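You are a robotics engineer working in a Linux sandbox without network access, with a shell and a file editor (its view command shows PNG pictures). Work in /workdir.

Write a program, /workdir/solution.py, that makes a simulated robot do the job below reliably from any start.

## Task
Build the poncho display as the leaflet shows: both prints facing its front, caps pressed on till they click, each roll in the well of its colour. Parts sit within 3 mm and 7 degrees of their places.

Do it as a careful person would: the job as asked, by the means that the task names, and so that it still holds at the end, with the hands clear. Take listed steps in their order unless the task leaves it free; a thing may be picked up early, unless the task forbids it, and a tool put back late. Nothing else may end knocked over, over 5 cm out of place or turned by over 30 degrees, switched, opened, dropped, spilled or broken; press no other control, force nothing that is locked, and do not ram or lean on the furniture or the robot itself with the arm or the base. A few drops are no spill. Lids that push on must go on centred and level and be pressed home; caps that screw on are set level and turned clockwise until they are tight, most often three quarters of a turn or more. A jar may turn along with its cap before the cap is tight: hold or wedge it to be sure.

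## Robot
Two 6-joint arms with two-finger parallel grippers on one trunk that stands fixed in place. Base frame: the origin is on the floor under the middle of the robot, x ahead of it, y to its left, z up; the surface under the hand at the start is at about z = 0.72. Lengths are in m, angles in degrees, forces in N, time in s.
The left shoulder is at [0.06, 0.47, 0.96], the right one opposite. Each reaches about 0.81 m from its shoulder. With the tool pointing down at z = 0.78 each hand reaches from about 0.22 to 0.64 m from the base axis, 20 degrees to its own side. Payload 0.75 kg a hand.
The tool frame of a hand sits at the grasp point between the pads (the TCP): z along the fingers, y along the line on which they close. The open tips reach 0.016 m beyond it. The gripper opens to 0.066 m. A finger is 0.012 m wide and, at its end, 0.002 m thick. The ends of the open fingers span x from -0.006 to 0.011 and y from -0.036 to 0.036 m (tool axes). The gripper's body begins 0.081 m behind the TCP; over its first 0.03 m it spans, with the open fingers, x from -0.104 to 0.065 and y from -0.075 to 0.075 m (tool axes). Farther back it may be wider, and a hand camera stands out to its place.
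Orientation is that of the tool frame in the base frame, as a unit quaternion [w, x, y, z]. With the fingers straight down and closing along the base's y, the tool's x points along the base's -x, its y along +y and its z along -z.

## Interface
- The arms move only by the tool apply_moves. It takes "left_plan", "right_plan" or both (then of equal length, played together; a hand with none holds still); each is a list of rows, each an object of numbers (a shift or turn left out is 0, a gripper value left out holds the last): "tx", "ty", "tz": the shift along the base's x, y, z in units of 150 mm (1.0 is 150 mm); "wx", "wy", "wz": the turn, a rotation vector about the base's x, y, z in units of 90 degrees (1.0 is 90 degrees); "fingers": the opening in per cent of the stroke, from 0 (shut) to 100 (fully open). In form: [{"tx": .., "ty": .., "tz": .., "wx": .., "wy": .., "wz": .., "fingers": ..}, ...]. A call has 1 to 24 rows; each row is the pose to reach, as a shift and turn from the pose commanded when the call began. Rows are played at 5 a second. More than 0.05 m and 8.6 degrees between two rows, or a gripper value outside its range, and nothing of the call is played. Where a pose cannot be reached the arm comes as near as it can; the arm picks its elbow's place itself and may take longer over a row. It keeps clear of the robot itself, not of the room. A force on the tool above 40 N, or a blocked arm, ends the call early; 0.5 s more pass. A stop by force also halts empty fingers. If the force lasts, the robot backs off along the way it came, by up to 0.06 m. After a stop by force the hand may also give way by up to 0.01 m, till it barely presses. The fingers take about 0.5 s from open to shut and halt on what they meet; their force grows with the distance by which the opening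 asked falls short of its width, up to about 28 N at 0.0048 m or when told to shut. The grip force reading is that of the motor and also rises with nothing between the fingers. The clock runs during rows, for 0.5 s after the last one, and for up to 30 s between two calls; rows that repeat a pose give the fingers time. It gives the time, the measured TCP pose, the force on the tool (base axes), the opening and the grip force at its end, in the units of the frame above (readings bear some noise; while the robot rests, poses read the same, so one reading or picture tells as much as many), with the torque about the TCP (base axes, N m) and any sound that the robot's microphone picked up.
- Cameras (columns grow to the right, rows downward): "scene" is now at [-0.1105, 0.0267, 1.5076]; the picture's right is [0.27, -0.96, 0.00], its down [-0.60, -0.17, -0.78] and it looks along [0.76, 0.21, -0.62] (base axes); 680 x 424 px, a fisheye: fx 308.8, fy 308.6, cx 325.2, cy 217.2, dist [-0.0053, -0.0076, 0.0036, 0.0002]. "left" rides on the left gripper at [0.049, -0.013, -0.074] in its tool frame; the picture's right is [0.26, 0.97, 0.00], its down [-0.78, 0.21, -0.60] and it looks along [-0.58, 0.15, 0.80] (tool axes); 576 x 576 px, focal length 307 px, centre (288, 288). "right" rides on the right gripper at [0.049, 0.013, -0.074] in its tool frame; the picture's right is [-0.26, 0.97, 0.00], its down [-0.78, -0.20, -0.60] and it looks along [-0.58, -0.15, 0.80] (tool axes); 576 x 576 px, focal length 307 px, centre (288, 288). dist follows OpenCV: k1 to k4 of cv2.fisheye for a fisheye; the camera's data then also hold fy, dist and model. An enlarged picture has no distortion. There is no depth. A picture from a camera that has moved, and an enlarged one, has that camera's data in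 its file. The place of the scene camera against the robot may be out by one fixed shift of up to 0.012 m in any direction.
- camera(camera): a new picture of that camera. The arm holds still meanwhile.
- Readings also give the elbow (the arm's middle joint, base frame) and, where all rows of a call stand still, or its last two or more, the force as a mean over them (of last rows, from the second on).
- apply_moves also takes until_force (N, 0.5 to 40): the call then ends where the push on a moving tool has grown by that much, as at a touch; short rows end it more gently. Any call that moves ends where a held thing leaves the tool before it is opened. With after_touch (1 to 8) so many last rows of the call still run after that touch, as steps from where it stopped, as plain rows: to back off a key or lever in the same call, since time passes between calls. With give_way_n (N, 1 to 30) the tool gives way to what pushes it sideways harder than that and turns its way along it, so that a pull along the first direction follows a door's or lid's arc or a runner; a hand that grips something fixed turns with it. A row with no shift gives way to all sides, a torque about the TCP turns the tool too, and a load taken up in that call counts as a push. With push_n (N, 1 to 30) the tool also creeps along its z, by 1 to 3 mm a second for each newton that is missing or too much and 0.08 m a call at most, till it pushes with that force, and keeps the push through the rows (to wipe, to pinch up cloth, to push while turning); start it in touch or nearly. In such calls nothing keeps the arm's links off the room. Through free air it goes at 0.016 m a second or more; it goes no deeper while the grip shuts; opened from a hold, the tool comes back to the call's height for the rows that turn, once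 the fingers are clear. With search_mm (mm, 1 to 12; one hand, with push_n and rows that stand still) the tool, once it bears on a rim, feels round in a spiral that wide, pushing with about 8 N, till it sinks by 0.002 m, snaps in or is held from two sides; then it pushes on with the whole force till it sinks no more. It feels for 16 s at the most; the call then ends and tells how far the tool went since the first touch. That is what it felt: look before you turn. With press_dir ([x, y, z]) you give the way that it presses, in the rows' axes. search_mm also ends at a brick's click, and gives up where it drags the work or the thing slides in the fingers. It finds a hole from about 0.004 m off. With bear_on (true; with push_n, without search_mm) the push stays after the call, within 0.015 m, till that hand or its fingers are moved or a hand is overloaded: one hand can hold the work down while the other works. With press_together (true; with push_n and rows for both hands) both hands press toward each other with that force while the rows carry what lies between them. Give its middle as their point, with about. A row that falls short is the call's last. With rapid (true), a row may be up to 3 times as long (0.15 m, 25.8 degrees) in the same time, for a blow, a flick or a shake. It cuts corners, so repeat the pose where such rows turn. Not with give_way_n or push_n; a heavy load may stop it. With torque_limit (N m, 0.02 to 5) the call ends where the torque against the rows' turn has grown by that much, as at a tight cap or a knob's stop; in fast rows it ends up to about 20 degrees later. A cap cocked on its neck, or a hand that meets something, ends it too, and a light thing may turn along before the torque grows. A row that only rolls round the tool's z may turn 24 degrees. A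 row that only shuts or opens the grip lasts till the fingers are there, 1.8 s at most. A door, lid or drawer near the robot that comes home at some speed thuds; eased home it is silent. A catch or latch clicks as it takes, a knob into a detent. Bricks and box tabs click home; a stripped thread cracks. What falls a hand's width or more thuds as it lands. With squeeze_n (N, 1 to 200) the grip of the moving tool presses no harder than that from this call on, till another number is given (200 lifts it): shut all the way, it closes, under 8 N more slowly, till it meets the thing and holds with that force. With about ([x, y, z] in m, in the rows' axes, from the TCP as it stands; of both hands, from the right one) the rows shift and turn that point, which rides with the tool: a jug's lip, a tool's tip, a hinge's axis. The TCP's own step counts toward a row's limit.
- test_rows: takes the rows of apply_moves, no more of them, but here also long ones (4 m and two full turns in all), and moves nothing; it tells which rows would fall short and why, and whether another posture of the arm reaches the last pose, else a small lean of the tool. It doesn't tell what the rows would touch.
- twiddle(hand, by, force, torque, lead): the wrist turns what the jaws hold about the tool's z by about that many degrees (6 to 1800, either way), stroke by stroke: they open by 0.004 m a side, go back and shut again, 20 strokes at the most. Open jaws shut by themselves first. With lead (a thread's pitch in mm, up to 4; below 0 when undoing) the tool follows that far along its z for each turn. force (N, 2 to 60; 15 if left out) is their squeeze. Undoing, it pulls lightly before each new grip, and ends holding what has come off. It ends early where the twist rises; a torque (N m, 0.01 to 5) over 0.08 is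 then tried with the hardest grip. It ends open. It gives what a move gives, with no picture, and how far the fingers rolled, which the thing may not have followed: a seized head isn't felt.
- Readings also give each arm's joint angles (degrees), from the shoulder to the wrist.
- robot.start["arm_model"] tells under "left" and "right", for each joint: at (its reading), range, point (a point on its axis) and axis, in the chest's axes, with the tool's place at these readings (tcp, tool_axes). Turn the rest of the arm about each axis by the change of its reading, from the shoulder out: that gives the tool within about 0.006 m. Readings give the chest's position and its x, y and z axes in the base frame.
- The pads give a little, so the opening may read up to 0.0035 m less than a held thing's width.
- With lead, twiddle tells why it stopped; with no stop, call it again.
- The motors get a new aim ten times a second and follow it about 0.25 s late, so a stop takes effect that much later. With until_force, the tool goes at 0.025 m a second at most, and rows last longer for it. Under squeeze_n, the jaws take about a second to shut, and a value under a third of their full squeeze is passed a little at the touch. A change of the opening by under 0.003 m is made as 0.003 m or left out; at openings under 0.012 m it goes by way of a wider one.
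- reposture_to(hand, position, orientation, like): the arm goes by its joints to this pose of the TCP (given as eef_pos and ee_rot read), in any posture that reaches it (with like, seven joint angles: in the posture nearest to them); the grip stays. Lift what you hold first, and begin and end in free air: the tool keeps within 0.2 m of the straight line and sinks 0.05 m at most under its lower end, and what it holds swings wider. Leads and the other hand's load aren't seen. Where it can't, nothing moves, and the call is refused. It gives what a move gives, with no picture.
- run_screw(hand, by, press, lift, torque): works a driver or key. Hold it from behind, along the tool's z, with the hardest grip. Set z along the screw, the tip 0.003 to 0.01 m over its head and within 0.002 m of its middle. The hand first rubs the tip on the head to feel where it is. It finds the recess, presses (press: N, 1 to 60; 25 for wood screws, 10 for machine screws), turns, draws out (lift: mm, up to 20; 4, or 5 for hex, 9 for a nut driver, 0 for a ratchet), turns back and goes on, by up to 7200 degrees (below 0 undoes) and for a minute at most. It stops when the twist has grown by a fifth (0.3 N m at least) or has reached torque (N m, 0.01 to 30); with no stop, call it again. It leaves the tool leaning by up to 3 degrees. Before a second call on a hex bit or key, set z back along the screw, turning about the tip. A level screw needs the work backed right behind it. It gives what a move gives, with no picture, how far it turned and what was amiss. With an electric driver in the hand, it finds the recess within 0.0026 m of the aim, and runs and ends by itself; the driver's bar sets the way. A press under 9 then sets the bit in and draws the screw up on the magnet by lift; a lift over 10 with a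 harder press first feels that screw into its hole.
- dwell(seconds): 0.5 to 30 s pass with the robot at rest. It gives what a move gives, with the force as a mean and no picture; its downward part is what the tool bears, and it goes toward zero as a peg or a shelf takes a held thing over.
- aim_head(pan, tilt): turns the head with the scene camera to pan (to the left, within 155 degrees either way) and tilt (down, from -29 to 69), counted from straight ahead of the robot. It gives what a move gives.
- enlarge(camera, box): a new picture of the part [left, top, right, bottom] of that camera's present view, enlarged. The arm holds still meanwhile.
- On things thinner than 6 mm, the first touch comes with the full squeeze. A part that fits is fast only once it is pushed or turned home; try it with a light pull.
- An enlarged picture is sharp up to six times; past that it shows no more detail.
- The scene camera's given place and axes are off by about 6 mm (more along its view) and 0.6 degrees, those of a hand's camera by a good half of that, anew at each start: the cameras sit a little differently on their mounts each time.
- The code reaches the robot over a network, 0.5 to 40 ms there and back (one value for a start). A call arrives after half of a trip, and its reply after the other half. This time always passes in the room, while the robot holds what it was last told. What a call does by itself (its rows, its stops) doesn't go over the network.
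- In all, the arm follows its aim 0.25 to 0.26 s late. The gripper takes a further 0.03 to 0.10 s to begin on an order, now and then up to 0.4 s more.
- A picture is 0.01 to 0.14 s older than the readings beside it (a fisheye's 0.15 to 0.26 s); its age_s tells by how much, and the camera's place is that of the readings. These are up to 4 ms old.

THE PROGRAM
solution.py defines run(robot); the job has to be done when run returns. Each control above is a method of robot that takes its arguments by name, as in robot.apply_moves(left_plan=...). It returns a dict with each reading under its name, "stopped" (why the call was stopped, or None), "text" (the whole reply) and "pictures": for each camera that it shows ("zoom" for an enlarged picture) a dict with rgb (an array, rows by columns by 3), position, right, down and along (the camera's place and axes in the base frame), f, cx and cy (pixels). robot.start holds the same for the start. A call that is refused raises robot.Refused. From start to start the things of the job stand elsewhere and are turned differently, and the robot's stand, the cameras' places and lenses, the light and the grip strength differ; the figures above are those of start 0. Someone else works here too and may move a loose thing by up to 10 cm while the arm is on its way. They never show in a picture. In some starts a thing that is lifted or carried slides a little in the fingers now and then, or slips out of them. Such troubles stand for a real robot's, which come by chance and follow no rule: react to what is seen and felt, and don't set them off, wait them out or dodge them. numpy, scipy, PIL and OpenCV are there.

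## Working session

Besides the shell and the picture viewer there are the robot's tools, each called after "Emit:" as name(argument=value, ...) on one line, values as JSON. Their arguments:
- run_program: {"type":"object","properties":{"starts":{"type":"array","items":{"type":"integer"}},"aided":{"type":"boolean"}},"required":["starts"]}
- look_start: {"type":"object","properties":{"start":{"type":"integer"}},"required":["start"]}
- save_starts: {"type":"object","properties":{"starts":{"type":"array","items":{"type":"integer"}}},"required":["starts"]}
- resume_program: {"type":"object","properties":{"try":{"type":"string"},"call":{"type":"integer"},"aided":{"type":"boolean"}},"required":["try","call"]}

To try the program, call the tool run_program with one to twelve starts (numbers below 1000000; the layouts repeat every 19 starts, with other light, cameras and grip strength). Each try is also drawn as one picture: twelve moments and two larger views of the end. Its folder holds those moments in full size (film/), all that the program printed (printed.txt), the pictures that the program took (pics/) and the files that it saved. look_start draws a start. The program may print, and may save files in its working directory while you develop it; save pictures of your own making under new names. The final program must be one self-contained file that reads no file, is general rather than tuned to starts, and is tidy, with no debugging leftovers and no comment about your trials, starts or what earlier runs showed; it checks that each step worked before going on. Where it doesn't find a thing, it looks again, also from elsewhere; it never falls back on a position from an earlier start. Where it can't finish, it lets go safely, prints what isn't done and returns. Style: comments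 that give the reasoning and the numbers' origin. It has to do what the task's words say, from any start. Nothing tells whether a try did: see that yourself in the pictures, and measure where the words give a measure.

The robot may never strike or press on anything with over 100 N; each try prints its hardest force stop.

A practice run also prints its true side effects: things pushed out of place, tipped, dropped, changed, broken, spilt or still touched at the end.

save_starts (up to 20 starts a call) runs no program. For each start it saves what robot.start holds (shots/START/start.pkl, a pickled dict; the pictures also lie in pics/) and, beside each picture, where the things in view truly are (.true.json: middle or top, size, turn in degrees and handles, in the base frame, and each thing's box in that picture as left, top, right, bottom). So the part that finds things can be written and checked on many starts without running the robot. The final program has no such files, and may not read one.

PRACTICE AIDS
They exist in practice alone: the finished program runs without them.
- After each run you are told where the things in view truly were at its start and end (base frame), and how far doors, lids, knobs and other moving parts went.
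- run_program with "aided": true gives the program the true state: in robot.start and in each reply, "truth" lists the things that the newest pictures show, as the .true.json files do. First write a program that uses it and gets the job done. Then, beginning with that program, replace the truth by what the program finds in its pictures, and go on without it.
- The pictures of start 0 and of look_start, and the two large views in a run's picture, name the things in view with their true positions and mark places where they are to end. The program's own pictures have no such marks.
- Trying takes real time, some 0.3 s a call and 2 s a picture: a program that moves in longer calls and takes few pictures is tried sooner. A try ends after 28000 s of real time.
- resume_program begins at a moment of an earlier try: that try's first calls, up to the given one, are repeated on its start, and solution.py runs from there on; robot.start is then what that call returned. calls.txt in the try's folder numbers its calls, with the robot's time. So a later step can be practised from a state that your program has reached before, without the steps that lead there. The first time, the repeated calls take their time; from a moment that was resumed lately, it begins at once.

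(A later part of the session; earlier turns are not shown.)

```bash
cd /workdir && cat src/g_plan.py
```

```text
# -------------------------------------------------------------------------------- planning

BACK = 0.05     # from this far back along the fingers a part is looked at and approached
FAR = 0.03      # gaps beyond this do not matter
# All that the gripper's body passes through as it approaches; the fingers taper, and need no more room.
SWEPT = [Solid.around(np.vstack([solid.corners, solid.corners - (0, 0, BACK)])) for solid in HOUSING]


def depths(planes, points):
    """For each of a stack of convex bodies, how far outside it the nearest of some points lies."""
    heights = planes.transpose(1, 0, 2).astype(np.float32) @ np.c_[points, np.ones(len(points))].T.astype(np.float32)
    return heights.max(0).min(1)


def gaps(frames, pieces, obstacles):
    """The least gap between solids that ride on each of some frames and (solid, bonus) obstacles.

    Two convex bodies are nearest at an edge of the one or at a corner of the other. Near edges
    the gap comes out a little too small."""
    result, back = np.full(len(frames), FAR), inverse(frames)
    boxes = np.array([(solid.corners.min(0) - FAR, solid.corners.max(0) + FAR) for solid, _ in obstacles])
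    for piece in pieces if len(boxes) else []:
        corners = carry(frames, piece.corners)
        meets = ((corners.min(1) < boxes[:, 1:]) & (corners.max(1) > boxes[:, :1])).all(-1)
        for (solid, bonus), near in itertools.compress(zip(obstacles, meets), meets.any(1)):
            near = np.flatnonzero(near & (result > -0.004))
            for some in np.array_split(near, len(near) // 300 + 1):
                gap = np.minimum(depths(solid.planes @ frames[some], piece.wire),
                                 depths(piece.planes @ back[some], solid.corners))
                result[some] = np.minimum(result[some], gap + bonus)
    return result


def arm_gaps(hand, joints, opening, obstacles, load=(), housing=HOUSING):
    frames = links(hand, joints)
    return np.min([gaps(frames[3], [FORE_SOLID], obstacles), gaps(frames[5], [*housing, *load], obstacles)]
                  + [gaps(frames[5] @ side @ shift(y=opening / 2), [FINGER], obstacles)
                     for side in (np.eye(4), MIRROR)], 0)


def beyond(value, limit, scale):
    return np.maximum((value - limit) / scale, 0) ** 2


def strain(joints, span):
    """How ill a posture serves: stretched, near a joint's stop, or with a straight wrist."""
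    slack = np.minimum(joints - LOWEST, HIGHEST - joints)
    bend, slack = joints[..., 4], np.minimum(np.delete(slack, 4, -1).min(-1), HIGHEST[4] - joints[..., 4])
    cost = (beyond(span, 0.54, 0.03) + beyond(-bend, -35 * DEG, 12 * DEG)
            + beyond(-slack, -22 * DEG, 12 * DEG) + beyond(-slack, -7 * DEG, 1 * DEG))
    return np.where((span < 0.594) & (bend > 14 * DEG) & (slack > 3 * DEG), cost, np.inf)


def tightness(gap):
    """The hand is true to about 3 mm, so a smaller gap is only taken where there is no other way."""
    return np.where(gap > 0, beyond(-gap, -0.014, 0.005) + beyond(-gap, -0.004, 0.0007), np.inf)


def post_grips():
    # Low grips give the foot less lever against the fingers. On a post that lies flat the
    # fingertips stay clear of the board only if they stop 11 mm short.
    return [(shift(z=height) @ attitude(heading, lean, rolled) @ shift(z=-short),
             8 * (height - 0.05) + 0.2 * rolled + 200 * short)
            for height in (0.05, 0.07, 0.09, 0.11, 0.13, 0.145) for heading in (0, 90, 180, 270)
            for lean, short in ((25, 0), (37, 0), (49, 0), (60, 0), (72, 0), (49, 0.0145), (60, 0.0125), (74, 0.011))
            for rolled in (False, True)]


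def roll_grips():
    # The highest grip is partly on the rounded top. Short ones reach behind the sign, or take a lying roll.
    return [(shift(z=height) @ attitude(0, lean, rolled) @ shift(z=-short), cost + 0.2 * rolled + 200 * short)
            for height, cost in ((0.062, 0), (0.075, 0.15), (0.087, 1)) for rolled in (False, True)
            for lean, short in [(each, 0) for each in (0, 15, 28, 40, 52, 64, 76)]
            + [(22, 0.006), (35, 0.006), (52, 0.005), (70, 0.004)]]


def cap_grips():
    # The last 16 mm of the pads lie on the cap's short wall, the fingertips 2.5 mm over its foot.
    return [(shift(z=0.0025 + 0.008 * np.cos(lean * DEG) + 0.0085 * np.sin(lean * DEG))
             @ attitude(0, lean, rolled) @ shift(-0.0025, 0, 0.008 - TIP), (lean / 25) ** 2 + 0.2 * rolled)
            for lean in (0, 10, 20, 30, 40, 50) for rolled in (False, True)]


def plate_grips(height, places):
    # Off its middle a plate's weight twists it in the fingers.
    return [(shift(x, 0, height) @ attitude(heading, lean), (x / 0.06) ** 2 + (lean / 70) ** 2)
            for x in places for heading in (0, 180) for lean in np.arange(-66, 67, 11)]


def crossways(shape, heights, leans, headings=(0,)):
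    # Across a lying part, anywhere along it, with the fingertips 3 mm over the floor. Where something
    # is close by on one side, the jaws stand off to the other. They hold less well than the usual grips.
    reaches = (shape.width / 2 - 0.003 - 0.0085 * np.abs(np.cos(np.radians(leans)))) / np.sin(np.radians(leans))
    return [(shift(z=height) @ attitude(heading, lean, rolled) @ shift(-0.0025, aside, min(reach, 0.011) - TIP),
             6 + 400 * abs(aside) + 40 * abs(height - np.mean(heights)))
            for height in heights for heading in headings for lean, reach in zip(leans, reaches)
            for rolled in (False, True) for aside in (0, *both(0.006))]


def usable(shape, grips):
    """The grips (tool poses in the part's frame) that keep the gripper's body off the part."""
    tools, costs = (np.array(column) for column in zip(*grips))
    clear = gaps(tools, HOUSING, [(solid, 0) for solid in shape.solids]) > 0.008
    return tools[clear], costs[clear]


GRIPS = {shape: usable(shape, grips) for shape, grips in (
    (POST, post_grips()), (ROLL, roll_grips()), (CAP, cap_grips()),
    (SIGN, plate_grips(0.120, np.linspace(-0.09, 0.09, 9))), (STRIP, plate_grips(0.033, np.linspace(-0.08, 0.08, 7))))}
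FALLEN_GRIPS = {shape: usable(shape, grips) for shape, grips in (
    (POST, post_grips() + crossways(POST, np.linspace(0.02, 0.14, 7), (62, 90, 118), (0, 90, 180, 270))),
    (ROLL, roll_grips() + crossways(ROLL, np.linspace(0.012, 0.08, 5), (55, 90, 125))),
    (CAP, cap_grips() + crossways(CAP, [0.007], (60, 75, 90, 120))))}
# Here both shoulders are 0.6 m away, which leaves a hand free to lean any way it has to.
HANDY = np.array([0.43, 0.0])


def remoteness(place):
    """The cost of a place of the plinth, on the scale of strain()."""
    return np.sum(((place[:2, 3] - HANDY) / (0.05, 0.07)) ** 2)


def open_way(hand, ends, room):
    """A joint path between two postures, by way of raised and drawn-in ones; room(joints) gives gaps."""
    nodes = [*ends, PARKED]
    for tool in tool_at(hand, ends):
        inward = unit((shoulder(hand) - tool[:3, 3]) * (1, 1, 0))
        moves = [rise * np.array([0, 0, 1]) + pull * inward for rise in (0.04, 0.1, 0.17, 0.25) for pull in (0, 0.07, 0.16)]
        joints, span = joints_for(hand, shift(*np.transpose(moves)) @ tool)
        nodes += list(joints[np.isfinite(strain(joints, span))])
    for end in ends:
        nodes += [np.r_[end[0], np.radians([lift, 105]), wrist]
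                  for lift in (-30, -10) for wrist in (end[3:], ends.mean(0)[3:], (0, 95 * DEG, end[5]))]
    nodes = np.array(nodes)
    rooms = room(nodes)
    # The arm strays up to a centimetre from its path; its ends may lie closer than that.
    for margin in (0.022, 0.014, 0.008):
        points, checked = nodes[(rooms >= margin) | (np.arange(len(nodes)) < 2)], set()
        lengths = np.abs((points[:, None] - points) * (2, 2, 1.5, 1, 1, 0.8)).max(-1) + 0.15
        while True:
            distances, previous = dijkstra(lengths, indices=1, return_predecessors=True)
            if np.isinf(distances[0]):
                break
            chain = [0]
            while chain[-1] != 1:
                chain.append(previous[chain[-1]])
            unchecked = [pair for pair in itertools.pairwise(chain) if pair not in checked]
            if not unchecked:
                return points[chain[1:]]
            a, b = unchecked[0]
            samples = resampled(hand, points[[a, b]], lambda total: np.linspace(0, total, int(3 * total) + 3))
            tools = tool_at(hand, samples)[:, :3, 3]
            need = np.min([np.full(len(samples), margin)] + [
                gap - 0.002 + 0.15 * np.linalg.norm(tools - tool[:3, 3], axis=1)
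                for gap, tool in zip(rooms[:2], tool_at(hand, ends))], 0)
            if (room(samples) >= need).all():
                checked.add((a, b))
            else:
                lengths[a, b] = lengths[b, a] = 0
    raise Trouble(f'the {hand} arm has no free way')


def climb(hand, start, room):
    """A joint path up out of a tight place, a centimetre at a time, each step to where there is the most room."""
    moves = shift(*lattice((0, -0.006, 0.006), (0, -0.006, 0.006), [0.01]).T)[:, None]
    turns = twist(np.c_[np.zeros((7, 3)), np.vstack([np.zeros(3), np.eye(3), -np.eye(3)]) * 2 * DEG])
    path, rooms = [start], list(room(start[None]))
    while rooms[-1] < 0.022 and len(path) < 25:
        steps, span = joints_for(hand, (moves @ tool_at(hand, path[-1]) @ turns).reshape(-1, 4, 4))
        gap = room(steps)
        merit = gap - 0.001 * strain(steps, span) - 0.01 * np.abs(steps - path[-1]).max(1)
        if np.isinf(merit.max()) or gap[merit.argmax()] < min(rooms[0] - 0.002, 0.004):
            break
        path.append(steps[merit.argmax()])
        rooms.append(gap[merit.argmax()])


@dataclass
class Berth:
    """Where a part is taken from or left: poses of which any will do, each with a cost."""
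    seats: np.ndarray
    clear: float                    # the height of the part's origin at which it is free
    costs: np.ndarray = 0.0
    kind: str = 'home'              # or 'rest', where it waits for a grip, or 'shift', to slide the grip

    def __post_init__(self):
        self.costs = self.costs + np.zeros(len(self.seats))

    def lifted(self):
        return shift(z=np.maximum(self.clear - self.seats[:, 2, 3], 0)) @ self.seats


@dataclass
class Leg:
    """One carry: which arm takes a part by which grip, and where to."""
    cost: float
    arm: Arm = None
    grip: np.ndarray = None
    berth: Berth = None
    last_arm: Arm = None            # the one that brings it to its goal in the end
    next_grip: np.ndarray = None


class Planner:
    def __init__(self, scene):
        self.scene = scene
        self.tried = []             # arm, part and grip of each attempt to take something

    def things(self, but=None):
        """All that stands up from the table, as (solid, bonus) pairs; a bonus is added to the gap."""
        scene, board = self.scene, self.scene.deck()
        middle = shift(*board[:3, 3]) @ turn_z(wrapped(yaw_of(board) - 90, 180))
        # The leaflet leans backward on the table behind the board.
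        leaflet = Solid.around([(x, y, z) for x, z in ((0.215, 0), (0.26, 0.27), (0.5, 0.27), (0.5, 0))
                                for y in both(0.3)]).at(middle)
        return [(solid, 0.003 * (part is scene.plinth)) for part in scene.parts if part.known and part is not but
                for solid in part.solids()] + [(solid, 0) for solid in TRUNK + scene.fixtures() + [leaflet]]

    def obstacles(self, arm=None, but=None):
        """Also the floors, and what is in one arm's way of the other."""
        floors = [block(both(1), both(1), (0.5, TABLE_TOP)), BOARD.solids[0].at(self.scene.deck())]
        # Heights are known so well that a floor may be passed closely: its gap counts 9 mm more,
        # but never more than fourfold, which keeps a real gap.
        result = [(floor, 0.009) for floor in floors] + [(Solid(f.corners, 4 * f.planes), 0) for f in floors]
        others = [solid for other in self.scene.arms if arm and other is not arm for solid in other.solids()]
        return result + self.things(but) + [(solid, 0) for solid in others]

    def costs(self, arm, part, berth, grips):
        """For each seat and grip, the cost of standing there, backing off and lifting the part."""
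        seated = berth.seats[:, None] @ grips
        stages = np.stack([seated, seated @ shift(z=-BACK), berth.lifted()[:, None] @ grips])
        joints, span = joints_for(arm.hand, stages)
        cost = strain(joints, span).max(0)
        cost[(np.abs(joints[1:] - joints[0]) > 50 * DEG).any((0, -1))] = np.inf
        obstacles, gap = self.obstacles(but=part), np.full(cost.shape, FAR)
        opening = part.shape.opening - part.shape.cramped * (berth.kind == 'home')
        for stage, housing in ((joints[0], SWEPT), (joints[2], HOUSING)):
            open_ = np.isfinite(cost) & (gap > 0)
            if open_.any():
                gap[open_] = np.minimum(gap[open_], arm_gaps(arm.hand, stage[open_], opening, obstacles, (), housing))
        return cost + tightness(gap) + berth.costs[:, None]

    def spots(self, part, turns):
        """Free places on the board for a part that has one of these turns, the handiest for both arms first."""
        board, seats = self.scene.deck(), on_floor(part.shape, turns)
        places = carry(board, lattice(np.arange(-0.39, 0.391, 0.015), np.arange(-0.15, 0.151, 0.015), [0]))
        places = shift(*places[np.argsort(np.hypot(places[:, 0] - 0.06, np.abs(places[:, 1]) + 0.47))].T)
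        things, solids, taken, found = self.things(but=part), part.shape.solids, [], []
        for place in places[gaps(places @ seats[0], solids, things) > 0.018]:
            if len(found) < 5 and all(apart(place, other)[0] > 0.05 for other in taken):
                free = (place @ seats)[gaps(place @ seats, solids, things) > 0.017]
                taken.append(place)
                found.append(Berth(free, free[0, 2, 3] + 0.025, kind='rest'))
        return found

    def rests(self, part):
        """Where a part can wait for another grip. A well keeps a post from falling over."""
        if part.shape is POST:
            top = self.scene.plinth.world()
            return [Berth(top @ shift(*well) @ ALL_ROUND, top[2, 3] + 0.015, kind='rest') for well in WELLS[1:5]]
        return self.spots(part, ALL_ROUND)

    def beds(self, part):
        """Where a post, a roll or a cap can lie, any way round."""
        tips = turn_y(ON_CONE if part.shape is CAP else 90) @ turn_z(np.arange(0, 360, 90 if part.shape is POST else 360))
        return self.spots(part, (turn_z(90) @ ALL_ROUND[:, None] @ tips).reshape(-1, 4, 4))

    def shifts(self, part):
        """Where a plate can stand on its edge, loose between the jaws, while the hand moves along it."""
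        board = self.scene.deck()
        places = shift(*carry(board, lattice(np.arange(-0.36, 0.361, 0.06), np.arange(-0.15, 0.151, 0.05), [0])).T)
        seats = (places[:, None] @ turn_z(np.arange(0, 360, 30))).reshape(-1, 4, 4)
        feet = carry(inverse(board) @ seats, part.shape.solids[0].corners)
        seats = seats[(np.abs(feet[..., :2]) < (0.41, 0.16)).all((1, 2))]
        seats = seats[gaps(seats, part.shape.solids, self.things(but=part)) > 0.015]
        return [Berth(seats[::len(seats) // 60 + 1], BOARD_TOP + 0.03, kind='shift')] if len(seats) else []

    def origin(self, part, least=0.03):
        """The berth that a part lies in now; it is lifted until it is clear of all around it."""
        frame, lifts = part.world(), np.arange(least, 0.2, 0.005)
        clear = gaps(shift(z=lifts) @ frame, part.shape.solids, self.obstacles(but=part)) > 0.011
        return Berth(frame @ part.shape.spins, frame[2, 3] + lifts[clear.argmax()], kind='rest')

    def plinth_places(self):
        """Places, square with the board, to which the plinth can be slid; the handiest first."""
        scene, now, board = self.scene, self.scene.plinth.world(), self.scene.deck()
        upright = shift(z=now[2, 3] - BOARD_TOP) @ turn_z(180 * round((yaw_of(now) - yaw_of(board)) / 180))
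        offsets = lattice(np.arange(-0.15, 0.151, 0.005), np.arange(-0.095, 0.096, 0.005), [0])
        places, given = board @ shift(*offsets.T) @ upright, []
        loose = [solid for part in scene.parts[1:] if part.known and part.parent is None for solid in part.solids()]
        obstacles = [(solid, 0) for solid in loose + scene.fixtures()]
        margin = min(gaps(now[None], PLINTH.solids, obstacles)[0], 0.006) - 0.002
        for place in sorted(places[gaps(places, PLINTH.solids, obstacles) > 0.013], key=remoteness):
            if (all(apart(place, other)[0] > 0.012 for other in given)
                    and gaps(between(now, place, np.linspace(0, 1, 12)), PLINTH.solids, obstacles).min() > margin):
                given.append(place)
                yield place

    def hook(self, arm, well, goal, shared):
        """The cost and the turn of the tool with which shut fingers best follow a well to the goal."""
        plinth, leans = self.scene.plinth, np.array(list(itertools.product(range(0, 360, 15), (10, 22, 34, 44), (0, 1))))
        # The pads' middle crosses the rim in the well's middle, with the tips 13 mm below it.
        hooks = attitude(*leans.T) @ shift(-0.0025, 0, 0.013 / np.cos(leans[:, 1] * DEG) - TIP)
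        # Where both hands pull, each keeps to its own half of the plinth.
        other_half = [block((0, -3 * well[0, 3]), both(0.3), (0, 0.4))] * shared
        worst, frames = np.zeros(len(hooks)), between(plinth.world(), goal, np.linspace(0, 1, 5))
        with self.scene.belief.supposing():
            for plinth.local in frames:
                obstacles = self.obstacles(but=plinth) + [(solid.at(plinth.local), 0.006) for solid in other_half]
                tools = shift(*(plinth.local @ well)[:3, 3]) @ hooks
                joints, span = joints_for(arm.hand, np.stack([tools, tools @ shift(z=-BACK)]))
                cost = strain(joints, span).max(0)
                open_ = np.isfinite(cost + worst)
                if open_.any():
                    cost[open_] += tightness(arm_gaps(arm.hand, joints[0, open_], 0, obstacles, (), SWEPT))
                worst = np.maximum(worst, cost)
        costs = worst + (leans[:, 1] / 30) ** 2 + 0.2 * leans[:, 2]
        return costs.min(), hooks[costs.argmin()]

    def hooks(self, goal):
        """How far toward a goal the plinth can be drawn in one go, and the well and hook of each hand."""
        (left, right), now = self.scene.arms, self.scene.plinth.world()
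        wells = sorted((shift(x, y) for x, y, _ in WELLS), key=lambda well: -(now @ well)[1, 3])

        def best(choices, end, shared):
            hooks = [(*self.hook(arm, wells[k], end, shared), arm, wells[k]) for arm, k in choices]
            cost, hook, arm, well = hooks[np.argmin([each[0] + rank for rank, each in enumerate(hooks)])]
            return {arm: (well, hook)} if cost < 12 else {}

        for end in (goal, between(now, goal, 0.5)):
            hooks = best([(left, 0), (left, 1)], end, True) | best([(right, 5), (right, 4)], end, True)
            if len(hooks) == 2:
                return end, hooks
        # One hand alone cannot steer it, so it only brings it 5 cm toward the other's reach.
        end = between(now, goal, min(1, 0.05 / apart(now, goal)[0]))
        hooks = best([(right, 2), (left, 3), (right, 3), (left, 2)], end, False)
        if not hooks:
            raise Trouble('no hand reaches the plinth')
        return end, hooks

    def takes(self, part, holder):
        """For each arm that can take a part: the grips, their costs, and each as spun round a round part."""
        if holder:
            grip = inverse(part.local)[None]
            return [(holder, grip, np.zeros(1), grip)]
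        fallen = tilt_of(part.world()) > 45 and part.shape in FALLEN_GRIPS
        (grips, liking), origin, takes = (FALLEN_GRIPS if fallen else GRIPS)[part.shape], self.origin(part), []
        for arm in self.scene.arms:
            # A part that is still to be taken was not served well by a grip of that height and lean.
            alike = [np.abs(grips[:, 2] - grip[2]).max(1) < 1e-6 for *who, grip in self.tried if who == [arm, part]]
            table = self.costs(arm, part, origin, grips) + liking + 3 * sum(alike)
            good = np.isfinite(table.min(0))
            if good.any():
                takes.append((arm, grips[good], table.min(0)[good], (part.shape.spins[table.argmin(0)] @ grips)[good]))
        return takes

    def leg(self, part, goal, holder=None):
        """The first carry of the best way to bring a part to its goal."""
        takes, best = self.takes(part, holder), Leg(np.inf)
        for arm, firsts, cost, spun in takes:
            cost = cost + self.costs(arm, part, goal, firsts).min(0)
            if cost.min() < best.cost:
                best = Leg(cost.min(), arm, spun[cost.argmin()], goal, arm)
        if part.shape in PLATES:
            return self.by_way_of(self.shifts(part), part, takes, goal, best)
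        rests = self.rests(part)
        best = self.by_way_of(rests, part, takes, goal, best)
        # A part that has fallen in an awkward place is first laid in a better one.
        for aim in [goal, *rests[:1]]:
            if best.cost > 25 and takes and tilt_of(part.world()) > 45:
                best = self.by_way_of(self.beds(part), part, takes, aim, best)
        return best

    def by_way_of(self, berths, part, takes, goal, best):
        """The best first carry, where a part may also get a second grip in one of some berths."""
        # A second grip takes time and is a risk of its own: it has to save this much strain.
        extra, leaves = 4.0, []
        grips, liking = (FALLEN_GRIPS if berths and tilt_of(berths[0].seats[0]) > 45 else GRIPS)[part.shape]
        for arm in self.scene.arms:
            cost = self.costs(arm, part, goal, grips).min(0) + liking
            if extra + cost.min() < best.cost:
                leaves.append((arm, grips[np.isfinite(cost)], cost[np.isfinite(cost)]))
        for berth in berths if leaves and takes else []:
            onward = [(other, seconds, self.costs(other, part, berth, seconds) + cost) for other, seconds, cost in leaves]
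            for arm, firsts, cost, spun in takes:
                there = self.costs(arm, part, berth, firsts) + cost
                for other, seconds, table in onward:
                    if berth.kind == 'shift':
                        total = there[:, :, None] + table[:, None] + self.slide_costs(arm, other, berth, firsts, seconds)
                        seat, first, second = np.unravel_index(total.argmin(), total.shape)
                        total = total[seat, first, second]
                    else:
                        # A round part that stands can be left from one side and taken from any other.
                        any_side = part.shape.outline and tilt_of(berth.seats[0]) < 45
                        total = there.min(1) + (table.min() if any_side else table.min(1))
                        seat = total.argmin()
                        total, first, second = total[seat], there[seat].argmin(), table[seat].argmin()
                    if total + extra < best.cost:
                        stop = Berth(berth.seats[seat] @ part.shape.spins, berth.clear, kind=berth.kind)
                        best = Leg(total + extra, arm, spun[first], stop, other, seconds[second])
        return best

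    @staticmethod
    def slide_costs(arm, other, berth, firsts, seconds):
        """A grip slides along a plate only if it stays the same hand's and the wrist need not flip."""
        before, after = (joints_for(arm.hand, berth.seats[:, None] @ grips)[0] for grips in (firsts, seconds))
        same_side = (arm is other) & (firsts[:, None, 1, 1] * seconds[:, 1, 1] > 0)
        travel = np.abs(before[:, :, None] - after[:, None]).max(-1)
        return np.where(same_side & (travel < 120 * DEG), travel, np.inf)

    def route(self, arm, goal, opening, part=None):
        """The way to a goal posture, as joint paths with their speeds."""
        load = [solid.at(part.local) for solid in part.shape.solids] if part else []
        room = partial(arm_gaps, arm.hand, opening=opening, obstacles=self.obstacles(arm, part), load=load)
        ends = np.array([arm.joints.true(), goal])
        with suppress(Trouble):
            return [(open_way(arm.hand, ends, room), 1.0)]
        up, down = (climb(arm.hand, end, room) for end in ends)
        ways = (up[1:], 0.3), (open_way(arm.hand, np.array([up[-1], down[-1]]), room), 1.0), (down[-2::-1], 0.3)
        return [(path, speed) for path, speed in ways if len(path)]
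```

```bash
cd /workdir && cat src/f_scene.py
```

```text
# --------------------------------------------------------------------------------- looking

# In the base's axes. A part that stands on the board may be anywhere on it, but is level and
# at its height; one that has fallen may lie on the table, or with an end on something.
STANDING = spread((50, 50, 0.3), (0.3, 0.3, 20))
FALLEN = spread((50, 50, 8), (8, 8, 20))
# How far from the truth a search leaves a part; it tells nothing about height and tilt.
ROUGHLY = spread((3, 3, 1000), (90, 90, 4))
TABLE = lattice((0.24, 0.70), both(0.52), (TABLE_TOP, 0.82))


def in_axes_of(frame, doubt):
    """A covariance given in the base's axes, in a frame's own."""
    turned = adjoint(pose(frame[:3, :3].T, np.zeros(3)))
    return turned @ doubt @ turned.T


def ways_to_stand(shape):
    """The poses in which a shape stands on the board over the base's origin, finely enough to find it."""
    angles = {BOARD: np.arange(70, 111, 1.5), PLINTH: np.arange(0, 360, 3), SIGN: np.arange(0, 180, 2),
              STRIP: np.arange(0, 180, 3), POST: np.arange(0, 360, 15)}.get(shape, np.zeros(1))
    return shift(z=BOARD_TOP + PLINTH_HIGH * (shape is PLINTH)) @ turn_z(angles)


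def on_floor(shape, turns):
    """The poses with those turns in which a shape touches the level of the origin, centred over it."""
    corners = carry(turns, np.vstack([solid.corners for solid in shape.solids]))
    return shift(*-corners[..., :2].mean(1).T, -corners[..., 2].min(1)) @ turns


def ways_to_lie(shape):
    """Likewise for a shape that has fallen over; a cap lies on its wall or on its cone."""
    angles, tips = {POST: (np.arange(0, 180, 4), [turn_y(90)]), ROLL: (np.arange(0, 180, 6), [turn_y(90)]),
                    CAP: (np.arange(0, 360, 15), turn_y([90, ON_CONE]))}.get(shape, (np.arange(0, 180, 2), [turn_x(90)]))
    return shift(z=BOARD_TOP) @ on_floor(shape, (turn_z(angles)[:, None] @ tips).reshape(-1, 4, 4))


def settled(frame, rests):
    """A pose brought to the height and tilt of the way to rest that is most like it."""
    rest = rests[np.argmax(rests[:, 2, :3] @ frame[2, :3])]
    return shift(*frame[:2, 3]) @ turn_z(yaw_of(frame @ inverse(rest))) @ shift(*-rest[:2, 3]) @ rest


def tells(found, part):
    """Whether a view shows enough of a part to say if it is there."""
    return found.count >= min(0.15 * len(part.shape.creases) + 12, 40)


class Scene:
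    """The robot and the parts as far as they are known, and the ways to look at them."""

    def __init__(self, robot):
        self.robot, self.belief, self.arms = robot, Belief(), []
        self.arms += [Arm(robot, self.belief, hand, self.arms) for hand in SIDE]
        self.board, self.plinth, self.sign, self.strip = (Part(self.belief, *spec) for spec in (
            ('board', BOARD, 'grey'), ('plinth', PLINTH, 'teal'), ('sign', SIGN, 'cream'), ('strip', STRIP, 'ochre')))
        self.posts = [Part(self.belief, 'post', POST, 'wood') for _ in range(2)]
        self.caps = [Part(self.belief, 'cap', CAP, 'ochre') for _ in range(2)]
        self.rolls = [Part(self.belief, colour + ' roll', ROLL, colour) for colour in ROLL_COLOURS]
        self.parts = [self.plinth, self.sign, *self.rolls, self.strip, *self.posts, *self.caps]
        self.stands, self.lens, self.eye = [], None, None

    def aim_head(self, pan):
        """The head stays where this puts it, so that its camera's error is one fixed pose."""
        self.robot.aim_head(pan=pan, tilt=50)
        self.lens = self.robot.camera(camera='scene')['pictures']['scene']
        # 6 mm and 0.6 degrees at each start, and a fixed shift of up to 12 mm.
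        self.eye = Frame(self.belief, camera_pose(self.lens), spread(8, 0.6))

    def view(self, points, arm=None):
        """A picture from the head, or from a hand, enlarged to take in these points."""
        eye, lens = (arm.eye, arm.lens) if arm else (self.eye, self.lens)
        seen = carry(inverse(eye.world()), points)
        if arm:
            pixels = seen[:, :2] / np.maximum(seen[:, 2:], 0.005)
        else:
            radius = np.hypot(seen[:, 0], seen[:, 1])
            angle = np.arctan2(radius, seen[:, 2])
            pixels = seen[:, :2] * (angle * np.polyval(np.r_[lens['dist'][::-1], 1], angle ** 2) / radius)[:, None]
        size = np.array(lens['rgb'].shape[1::-1])
        pixels = np.clip(pixels * lens['f'] + (lens['cx'], lens['cy']), 0, size)
        # Enlarging shows more only up to six times.
        side = np.clip(np.ptp(pixels, axis=0).max() * 1.1 + 8, size[0] / (3.5 if arm else 6), size[1])
        corner = np.clip((pixels.min(0) + pixels.max(0) - side) / 2, 0, size - side).astype(int)
        reply = self.robot.enlarge(camera=arm.hand if arm else 'scene',
                                   box=[*corner.tolist(), *(corner + int(side)).tolist()])
        return View(reply['pictures']['zoom'], eye)

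    def overview(self, points, arm=None, leeway=0):
        """A view with its colours set against the board, or against where a board can be."""
        view = self.view(points, arm)
        view.leeway = leeway
        frame = self.board.world() if self.board.known else shift(0.44, 0, BOARD_TOP) @ turn_z(90)
        points = carry(frame, lattice(np.linspace(-0.38, 0.38, 77), np.linspace(-0.14, 0.14, 29), [0]))
        view.balance(view.pixels(carry(inverse(view.eye.world()), points)))
        return view

    def deck(self):
        """The board's pose for planning: it lies level, even where its estimate does not."""
        board = self.board.world()
        return shift(*board[:2, 3], BOARD_TOP) @ turn_z(yaw_of(board))

    def fixtures(self):
        return [solid.at(self.deck()) for solid in self.stands]

    def over(self, part, beyond):
        """A test for points that lie over the board or the plinth, or not far beyond."""
        frame, sizes = inverse(part.world()), part.shape.solids[0].corners.max(0)[:2]
        return lambda points: (np.abs(carry(frame, points)[:, :2]) < sizes + beyond).all(1)

    def covers(self, view, part):
        """All that may hide a part in a view, in the camera's frame, each with a safe margin."""
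        covers = [(solid, 0.5 * MM) for other in self.parts if other.known and other is not part
                  for solid in other.solids()]
        # A stand that is not known yet may hide the foot of the part in it.
        own = [solid.at(part.world()) for solid in part.shape.stand if not self.stands]
        covers += [(solid, 1 * MM) for solid in self.fixtures() + own] + [(TRUNK[0], 5 * MM)]
        for arm in self.arms:
            # To a hand's own camera the margin of its fingers must not hide what lies between them.
            solids = arm.solids(wider=0.009)[:2] if view.eye is arm.eye else arm.solids()
            covers += [(solid, 2.5 * MM) for solid in solids]
        camera = inverse(view.eye.world())
        return [(solid.at(camera), margin) for solid, margin in covers]

    def unhidden(self, view, part, points):
        """The pixels of those points of a part that a view shows."""
        points = carry(inverse(view.eye.world()) @ part.world(), points)
        shown = view.shows(points)
        for solid, margin in self.covers(view, part):
            shown &= ~solid.hides(np.zeros(3), points, margin)
        return view.pixels(points[shown])

    def in_sight(self, view, part):
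        """How many edge samples of a part a view should show."""
        relative = inverse(view.eye.world()) @ part.world()
        return len(visible_edges(view, part.shape, relative, self.covers(view, part)))

    def fit(self, view, part, doubt=None):
        if doubt is None:
            doubt = self.belief.doubt(part, view.eye) + spread(0.2, 0.1)
        return match(view, part.shape, inverse(view.eye.world()) @ part.world(), doubt, self.covers(view, part))

    def observe(self, view, part, most=np.inf):
        """Learns from a view that shows a part. Gives the evidence for it, or against it below 0."""
        found = self.fit(view, part)
        if not tells(found, part):
            return 0.0
        if found.share > part.shape.sure:
            self.belief.fuse(part, view.eye, found)
        return min(found.count, most) * (found.share - part.shape.sure)

    def confirm(self, views, part, guesses, hasty=True):
        """Tries guesses, each a change of a part's pose with its doubt, and keeps the best.

        If hasty, the first that the views clearly bear out will do. Gives the evidence for the best."""
        # The view that shows more of the part goes first, as it is less easily misled.
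        counts = {view: self.in_sight(view, part) for view in views}
        views, before, tried = sorted(views, key=counts.get, reverse=True), self.belief.saved(), []
        for change, doubt in guesses:
            part.move(change)
            part.unsettle(doubt)
            # No guess is to win just because it would show more edges than the expected pose.
            evidence = [self.observe(view, part, counts[view] + 10) for view in views]
            clear = any(each > 0.3 * (1 - part.shape.sure) * counts[view] for view, each in zip(views, evidence))
            if hasty and min(evidence) >= 0 and (clear or not any(evidence) and not tried):
                return sum(evidence)
            # A later guess has to be clearly better than the first.
            tried.append((sum(evidence) - 6 * bool(tried), sum(evidence), self.belief.saved()))
            self.belief.restore(before)
        _, evidence, after = max(tried, key=lambda entry: entry[0])
        if evidence > 0:
            self.belief.restore(after)
        return evidence or tried[0][1]

    def pick_twin(self, views, part):
        """Settles which way a post's groove faces, and which end of a lying part is its foot."""
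        twins = part.twins()
        if len(twins) > 1:
            self.confirm(views, part, [(twin, spread(1, 0.7)) for twin in twins], hasty=False)

    def slides(self, views, part, angles):
        """The likeliest poses of a held part that has slid by up to 26 mm and turned by about these angles.

        The views vote together, as one alone often shows only edges along which the part can slide."""
        steps, covers, found = np.arange(-8, 9, 2) * MM, [self.covers(view, part) for view in views], []
        fine = (shift(*lattice(steps, [0], steps).T)[:, None] @ turn_y(np.arange(-4, 5, 2))).reshape(-1, 4, 4)
        for x, z, angle in itertools.product((-0.018, 0, 0.018), (-0.018, 0, 0.018), angles):
            frames, score = shift(x, 0, z) @ fine @ turn_y(angle) @ part.local, np.zeros(len(fine))
            for view, hiding in zip(views, covers):
                tool = inverse(view.eye.world()) @ part.parent.world()
                middle = tool @ frames[len(fine) // 2]
                edges = visible_edges(view, part.shape, middle, hiding)
                if len(edges) >= 12:
                    # The blur bridges the steps of the search; an edge that is missing counts against a pose.
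                    blur = max(1.5, round(0.8 * MM * view.focal / np.linalg.norm(tool[:3, 3])))
                    some = edges[::len(edges) // 100 + 1]
                    grain = view.read(view.grain(blur), view.pixels(carry(tool @ frames, some[:, :3])))
                    agreement = np.sqrt(blur) * (grain * doubled(view.trace(middle, some)[1])).sum(-1).mean(1)
                    score += len(edges) * (agreement - 0.25)
            found += [(score[k], frames[k]) for k in np.argsort(-score)[:6]]
        return distinct([frame for _, frame in sorted(found, key=lambda entry: -entry[0])],
                        part.shape.coloured, 0.004, len(angles) // 6 + 3)

    def free_of_others(self, view, part):
        """The pixels that no other known part accounts for."""
        mask, camera = np.ones(view.rgb.shape[:2], np.uint8), inverse(view.eye.world())
        for other in self.parts:
            if other.known and other not in (part, self.plinth) and other.parent is not part:
                points = carry(camera, other.corners())
                if (points[:, 2] > 0.02).all():
                    cv2.fillConvexPoly(mask, cv2.convexHull(view.pixels(points).round().astype(np.int32)), 0)
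        return mask

    def colour_share(self, view, part, points, colour):
        values = view.read(view.likeness(colour), self.unhidden(view, part, points))
        return values.mean() if len(values) else 0.0

    def turn_to_print(self, view, part):
        """By how many degrees a plate's pose has to be turned to have its print toward -y, or None."""
        long, high = np.ptp(part.shape.solids[0].corners, axis=0)[[0, 2]]
        face = np.sign((inverse(part.world()) @ view.eye.world())[1, 3])
        points = lattice(np.linspace(-0.42, 0.42, 80) * long, [0.0025 * face], np.linspace(0.48, 0.85, 16) * high)
        values = view.read(view.linear, self.unhidden(view, part, points)) / view.grey
        if len(values) < 200:
            return None
        # Letters are dark on a lighter ground; the strip's ground is ochre. Both backs are plain and pale.
        dark, light = np.percentile(values.sum(1), (5, 70))
        printed = dark < 0.7 * light or np.median(values.min(1) / values.max(1)) < 0.5
        return 180 * (printed == (face > 0))

    def well_colours(self):
        """The rolls in the order of the rings around the wells. Light may shift hues, but keeps their order."""
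        view = self.overview(self.plinth.corners())
        rings = [self.unhidden(view, self.plinth, circle(x, y, 0, 0.0224)[:, :3]) for x, y, _ in WELLS]
        if min(map(len, rings)) < 8:
            raise Trouble('a well is hidden')
        hues = view.tones(np.array([[np.median(view.read(view.linear, ring), 0)] for ring in rings]))[..., 0]
        errors = wrapped(hues - [COLOURS[roll.colour][0] for roll in self.rolls])
        wells, order = linear_sum_assignment(errors ** 2)
        if np.abs(errors[wells, order]).max() > 35:
            raise Trouble('the colours of the wells cannot be told')
        return [self.rolls[k] for k in order]

    def has_its_colours(self, view, part):
        """The table's wood is as orange as a roll, so a lying roll has to show its label as well."""
        if part.shape is ROLL and tilt_of(part.world()) > 45:
            label = carry(shift(z=np.array([0.044, 0.066])), circle(0, 0, 0, 0.019)[:, :3]).reshape(-1, 3)
            eye = (inverse(part.world()) @ view.eye.world())[:2, 3]
            if self.colour_share(view, part, label[unit(label[:, :2]) @ unit(eye) > 0.4], 'pale') < 0.2:
                return False
        return self.colour_share(view, part, part.shape.coloured, part.colour) > 0.4

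    def try_pose(self, view, part, frame, doubt):
        """How well a part fits a view near a pose that a search gave."""
        part.put(frame, in_axes_of(frame, doubt))
        doubts = self.belief.doubt(part, view.eye), in_axes_of(frame, ROUGHLY)
        return self.fit(view, part, np.linalg.inv(sum(np.linalg.inv(each + spread(0.01, 0.01)) for each in doubts)))

    def find(self, part, wide, rests, doubt, allowed, arm=None):
        """Searches a wide view for a part, and checks each candidate in a close one."""
        shape, middle, before = part.shape, part.shape.coloured.mean(0, keepdims=True), self.belief.saved()
        likeness = wide.likeness(part.colour) * self.free_of_others(wide, part)
        for rough in distinct(candidates(wide, shape, likeness, rests, allowed), middle, 0.02, 3):
            corners = carry(rough, np.vstack([solid.corners for solid in shape.solids]))
            view = self.view((corners[:, None] + lattice(*[both(0.012)] * 3)).reshape(-1, 3), arm)
            view.grey, view.leeway = wide.grey, wide.leeway
            frames = candidates(view, shape, view.likeness(part.colour) * self.free_of_others(view, part), rests,
                                lambda points: np.linalg.norm(points - carry(rough, middle), axis=1) < 0.03)
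            # Only the fine fit tells which way a post's groove or the plinth's slot faces.
            frames = distinct(frames, shape.coloured, 0.004, 4 if shape in (POST, PLINTH, BOARD, CAP) else 2)
            tried = [self.try_pose(view, part, frame, doubt) for frame in frames]
            found = max(tried, key=lambda each: each.share * each.count ** 0.2, default=None)
            if found and tells(found, part) and found.share > shape.sure + 0.1:
                part.put(view.eye.world() @ found.relative, doubt)
                turned = self.turn_to_print(view, part) if shape in PLATES else 0
                if turned is not None and self.has_its_colours(view, part):
                    found = self.try_pose(view, part, settled(part.world(), rests) @ turn_z(turned), doubt)
                    if found.share > shape.sure:
                        self.belief.fuse(part, view.eye, found)
                        self.pick_twin([view], part)
                        return True
        self.belief.restore(before)
        part.known = False
        return False

    def find_anyhow(self, part, wide, arm=None):
        """Searches a view for a part that stands or lies on the board, the table or the plinth."""
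        standing, on_plinth = ways_to_stand(part.shape), shift(z=PLINTH_HIGH - 0.008)
        if part.shape in (BOARD, PLINTH):
            return self.find(part, wide, standing, STANDING, self.over(self.board, 0.01), arm)

        def beside_plinth(beyond):
            return lambda points: self.over(self.board, beyond)(points) & ~self.over(self.plinth, 0)(points)

        lying = ways_to_lie(part.shape)
        ways = [(standing, STANDING, beside_plinth(0.01)), (lying, FALLEN, beside_plinth(0.2)),
                (on_plinth @ lying, FALLEN, self.over(self.plinth, 0.03)),
                (on_plinth @ standing, FALLEN, self.over(self.plinth, 0)), (standing, FALLEN, beside_plinth(0.2))]
        return any(self.find(part, wide, *way, arm) for way in ways)
```

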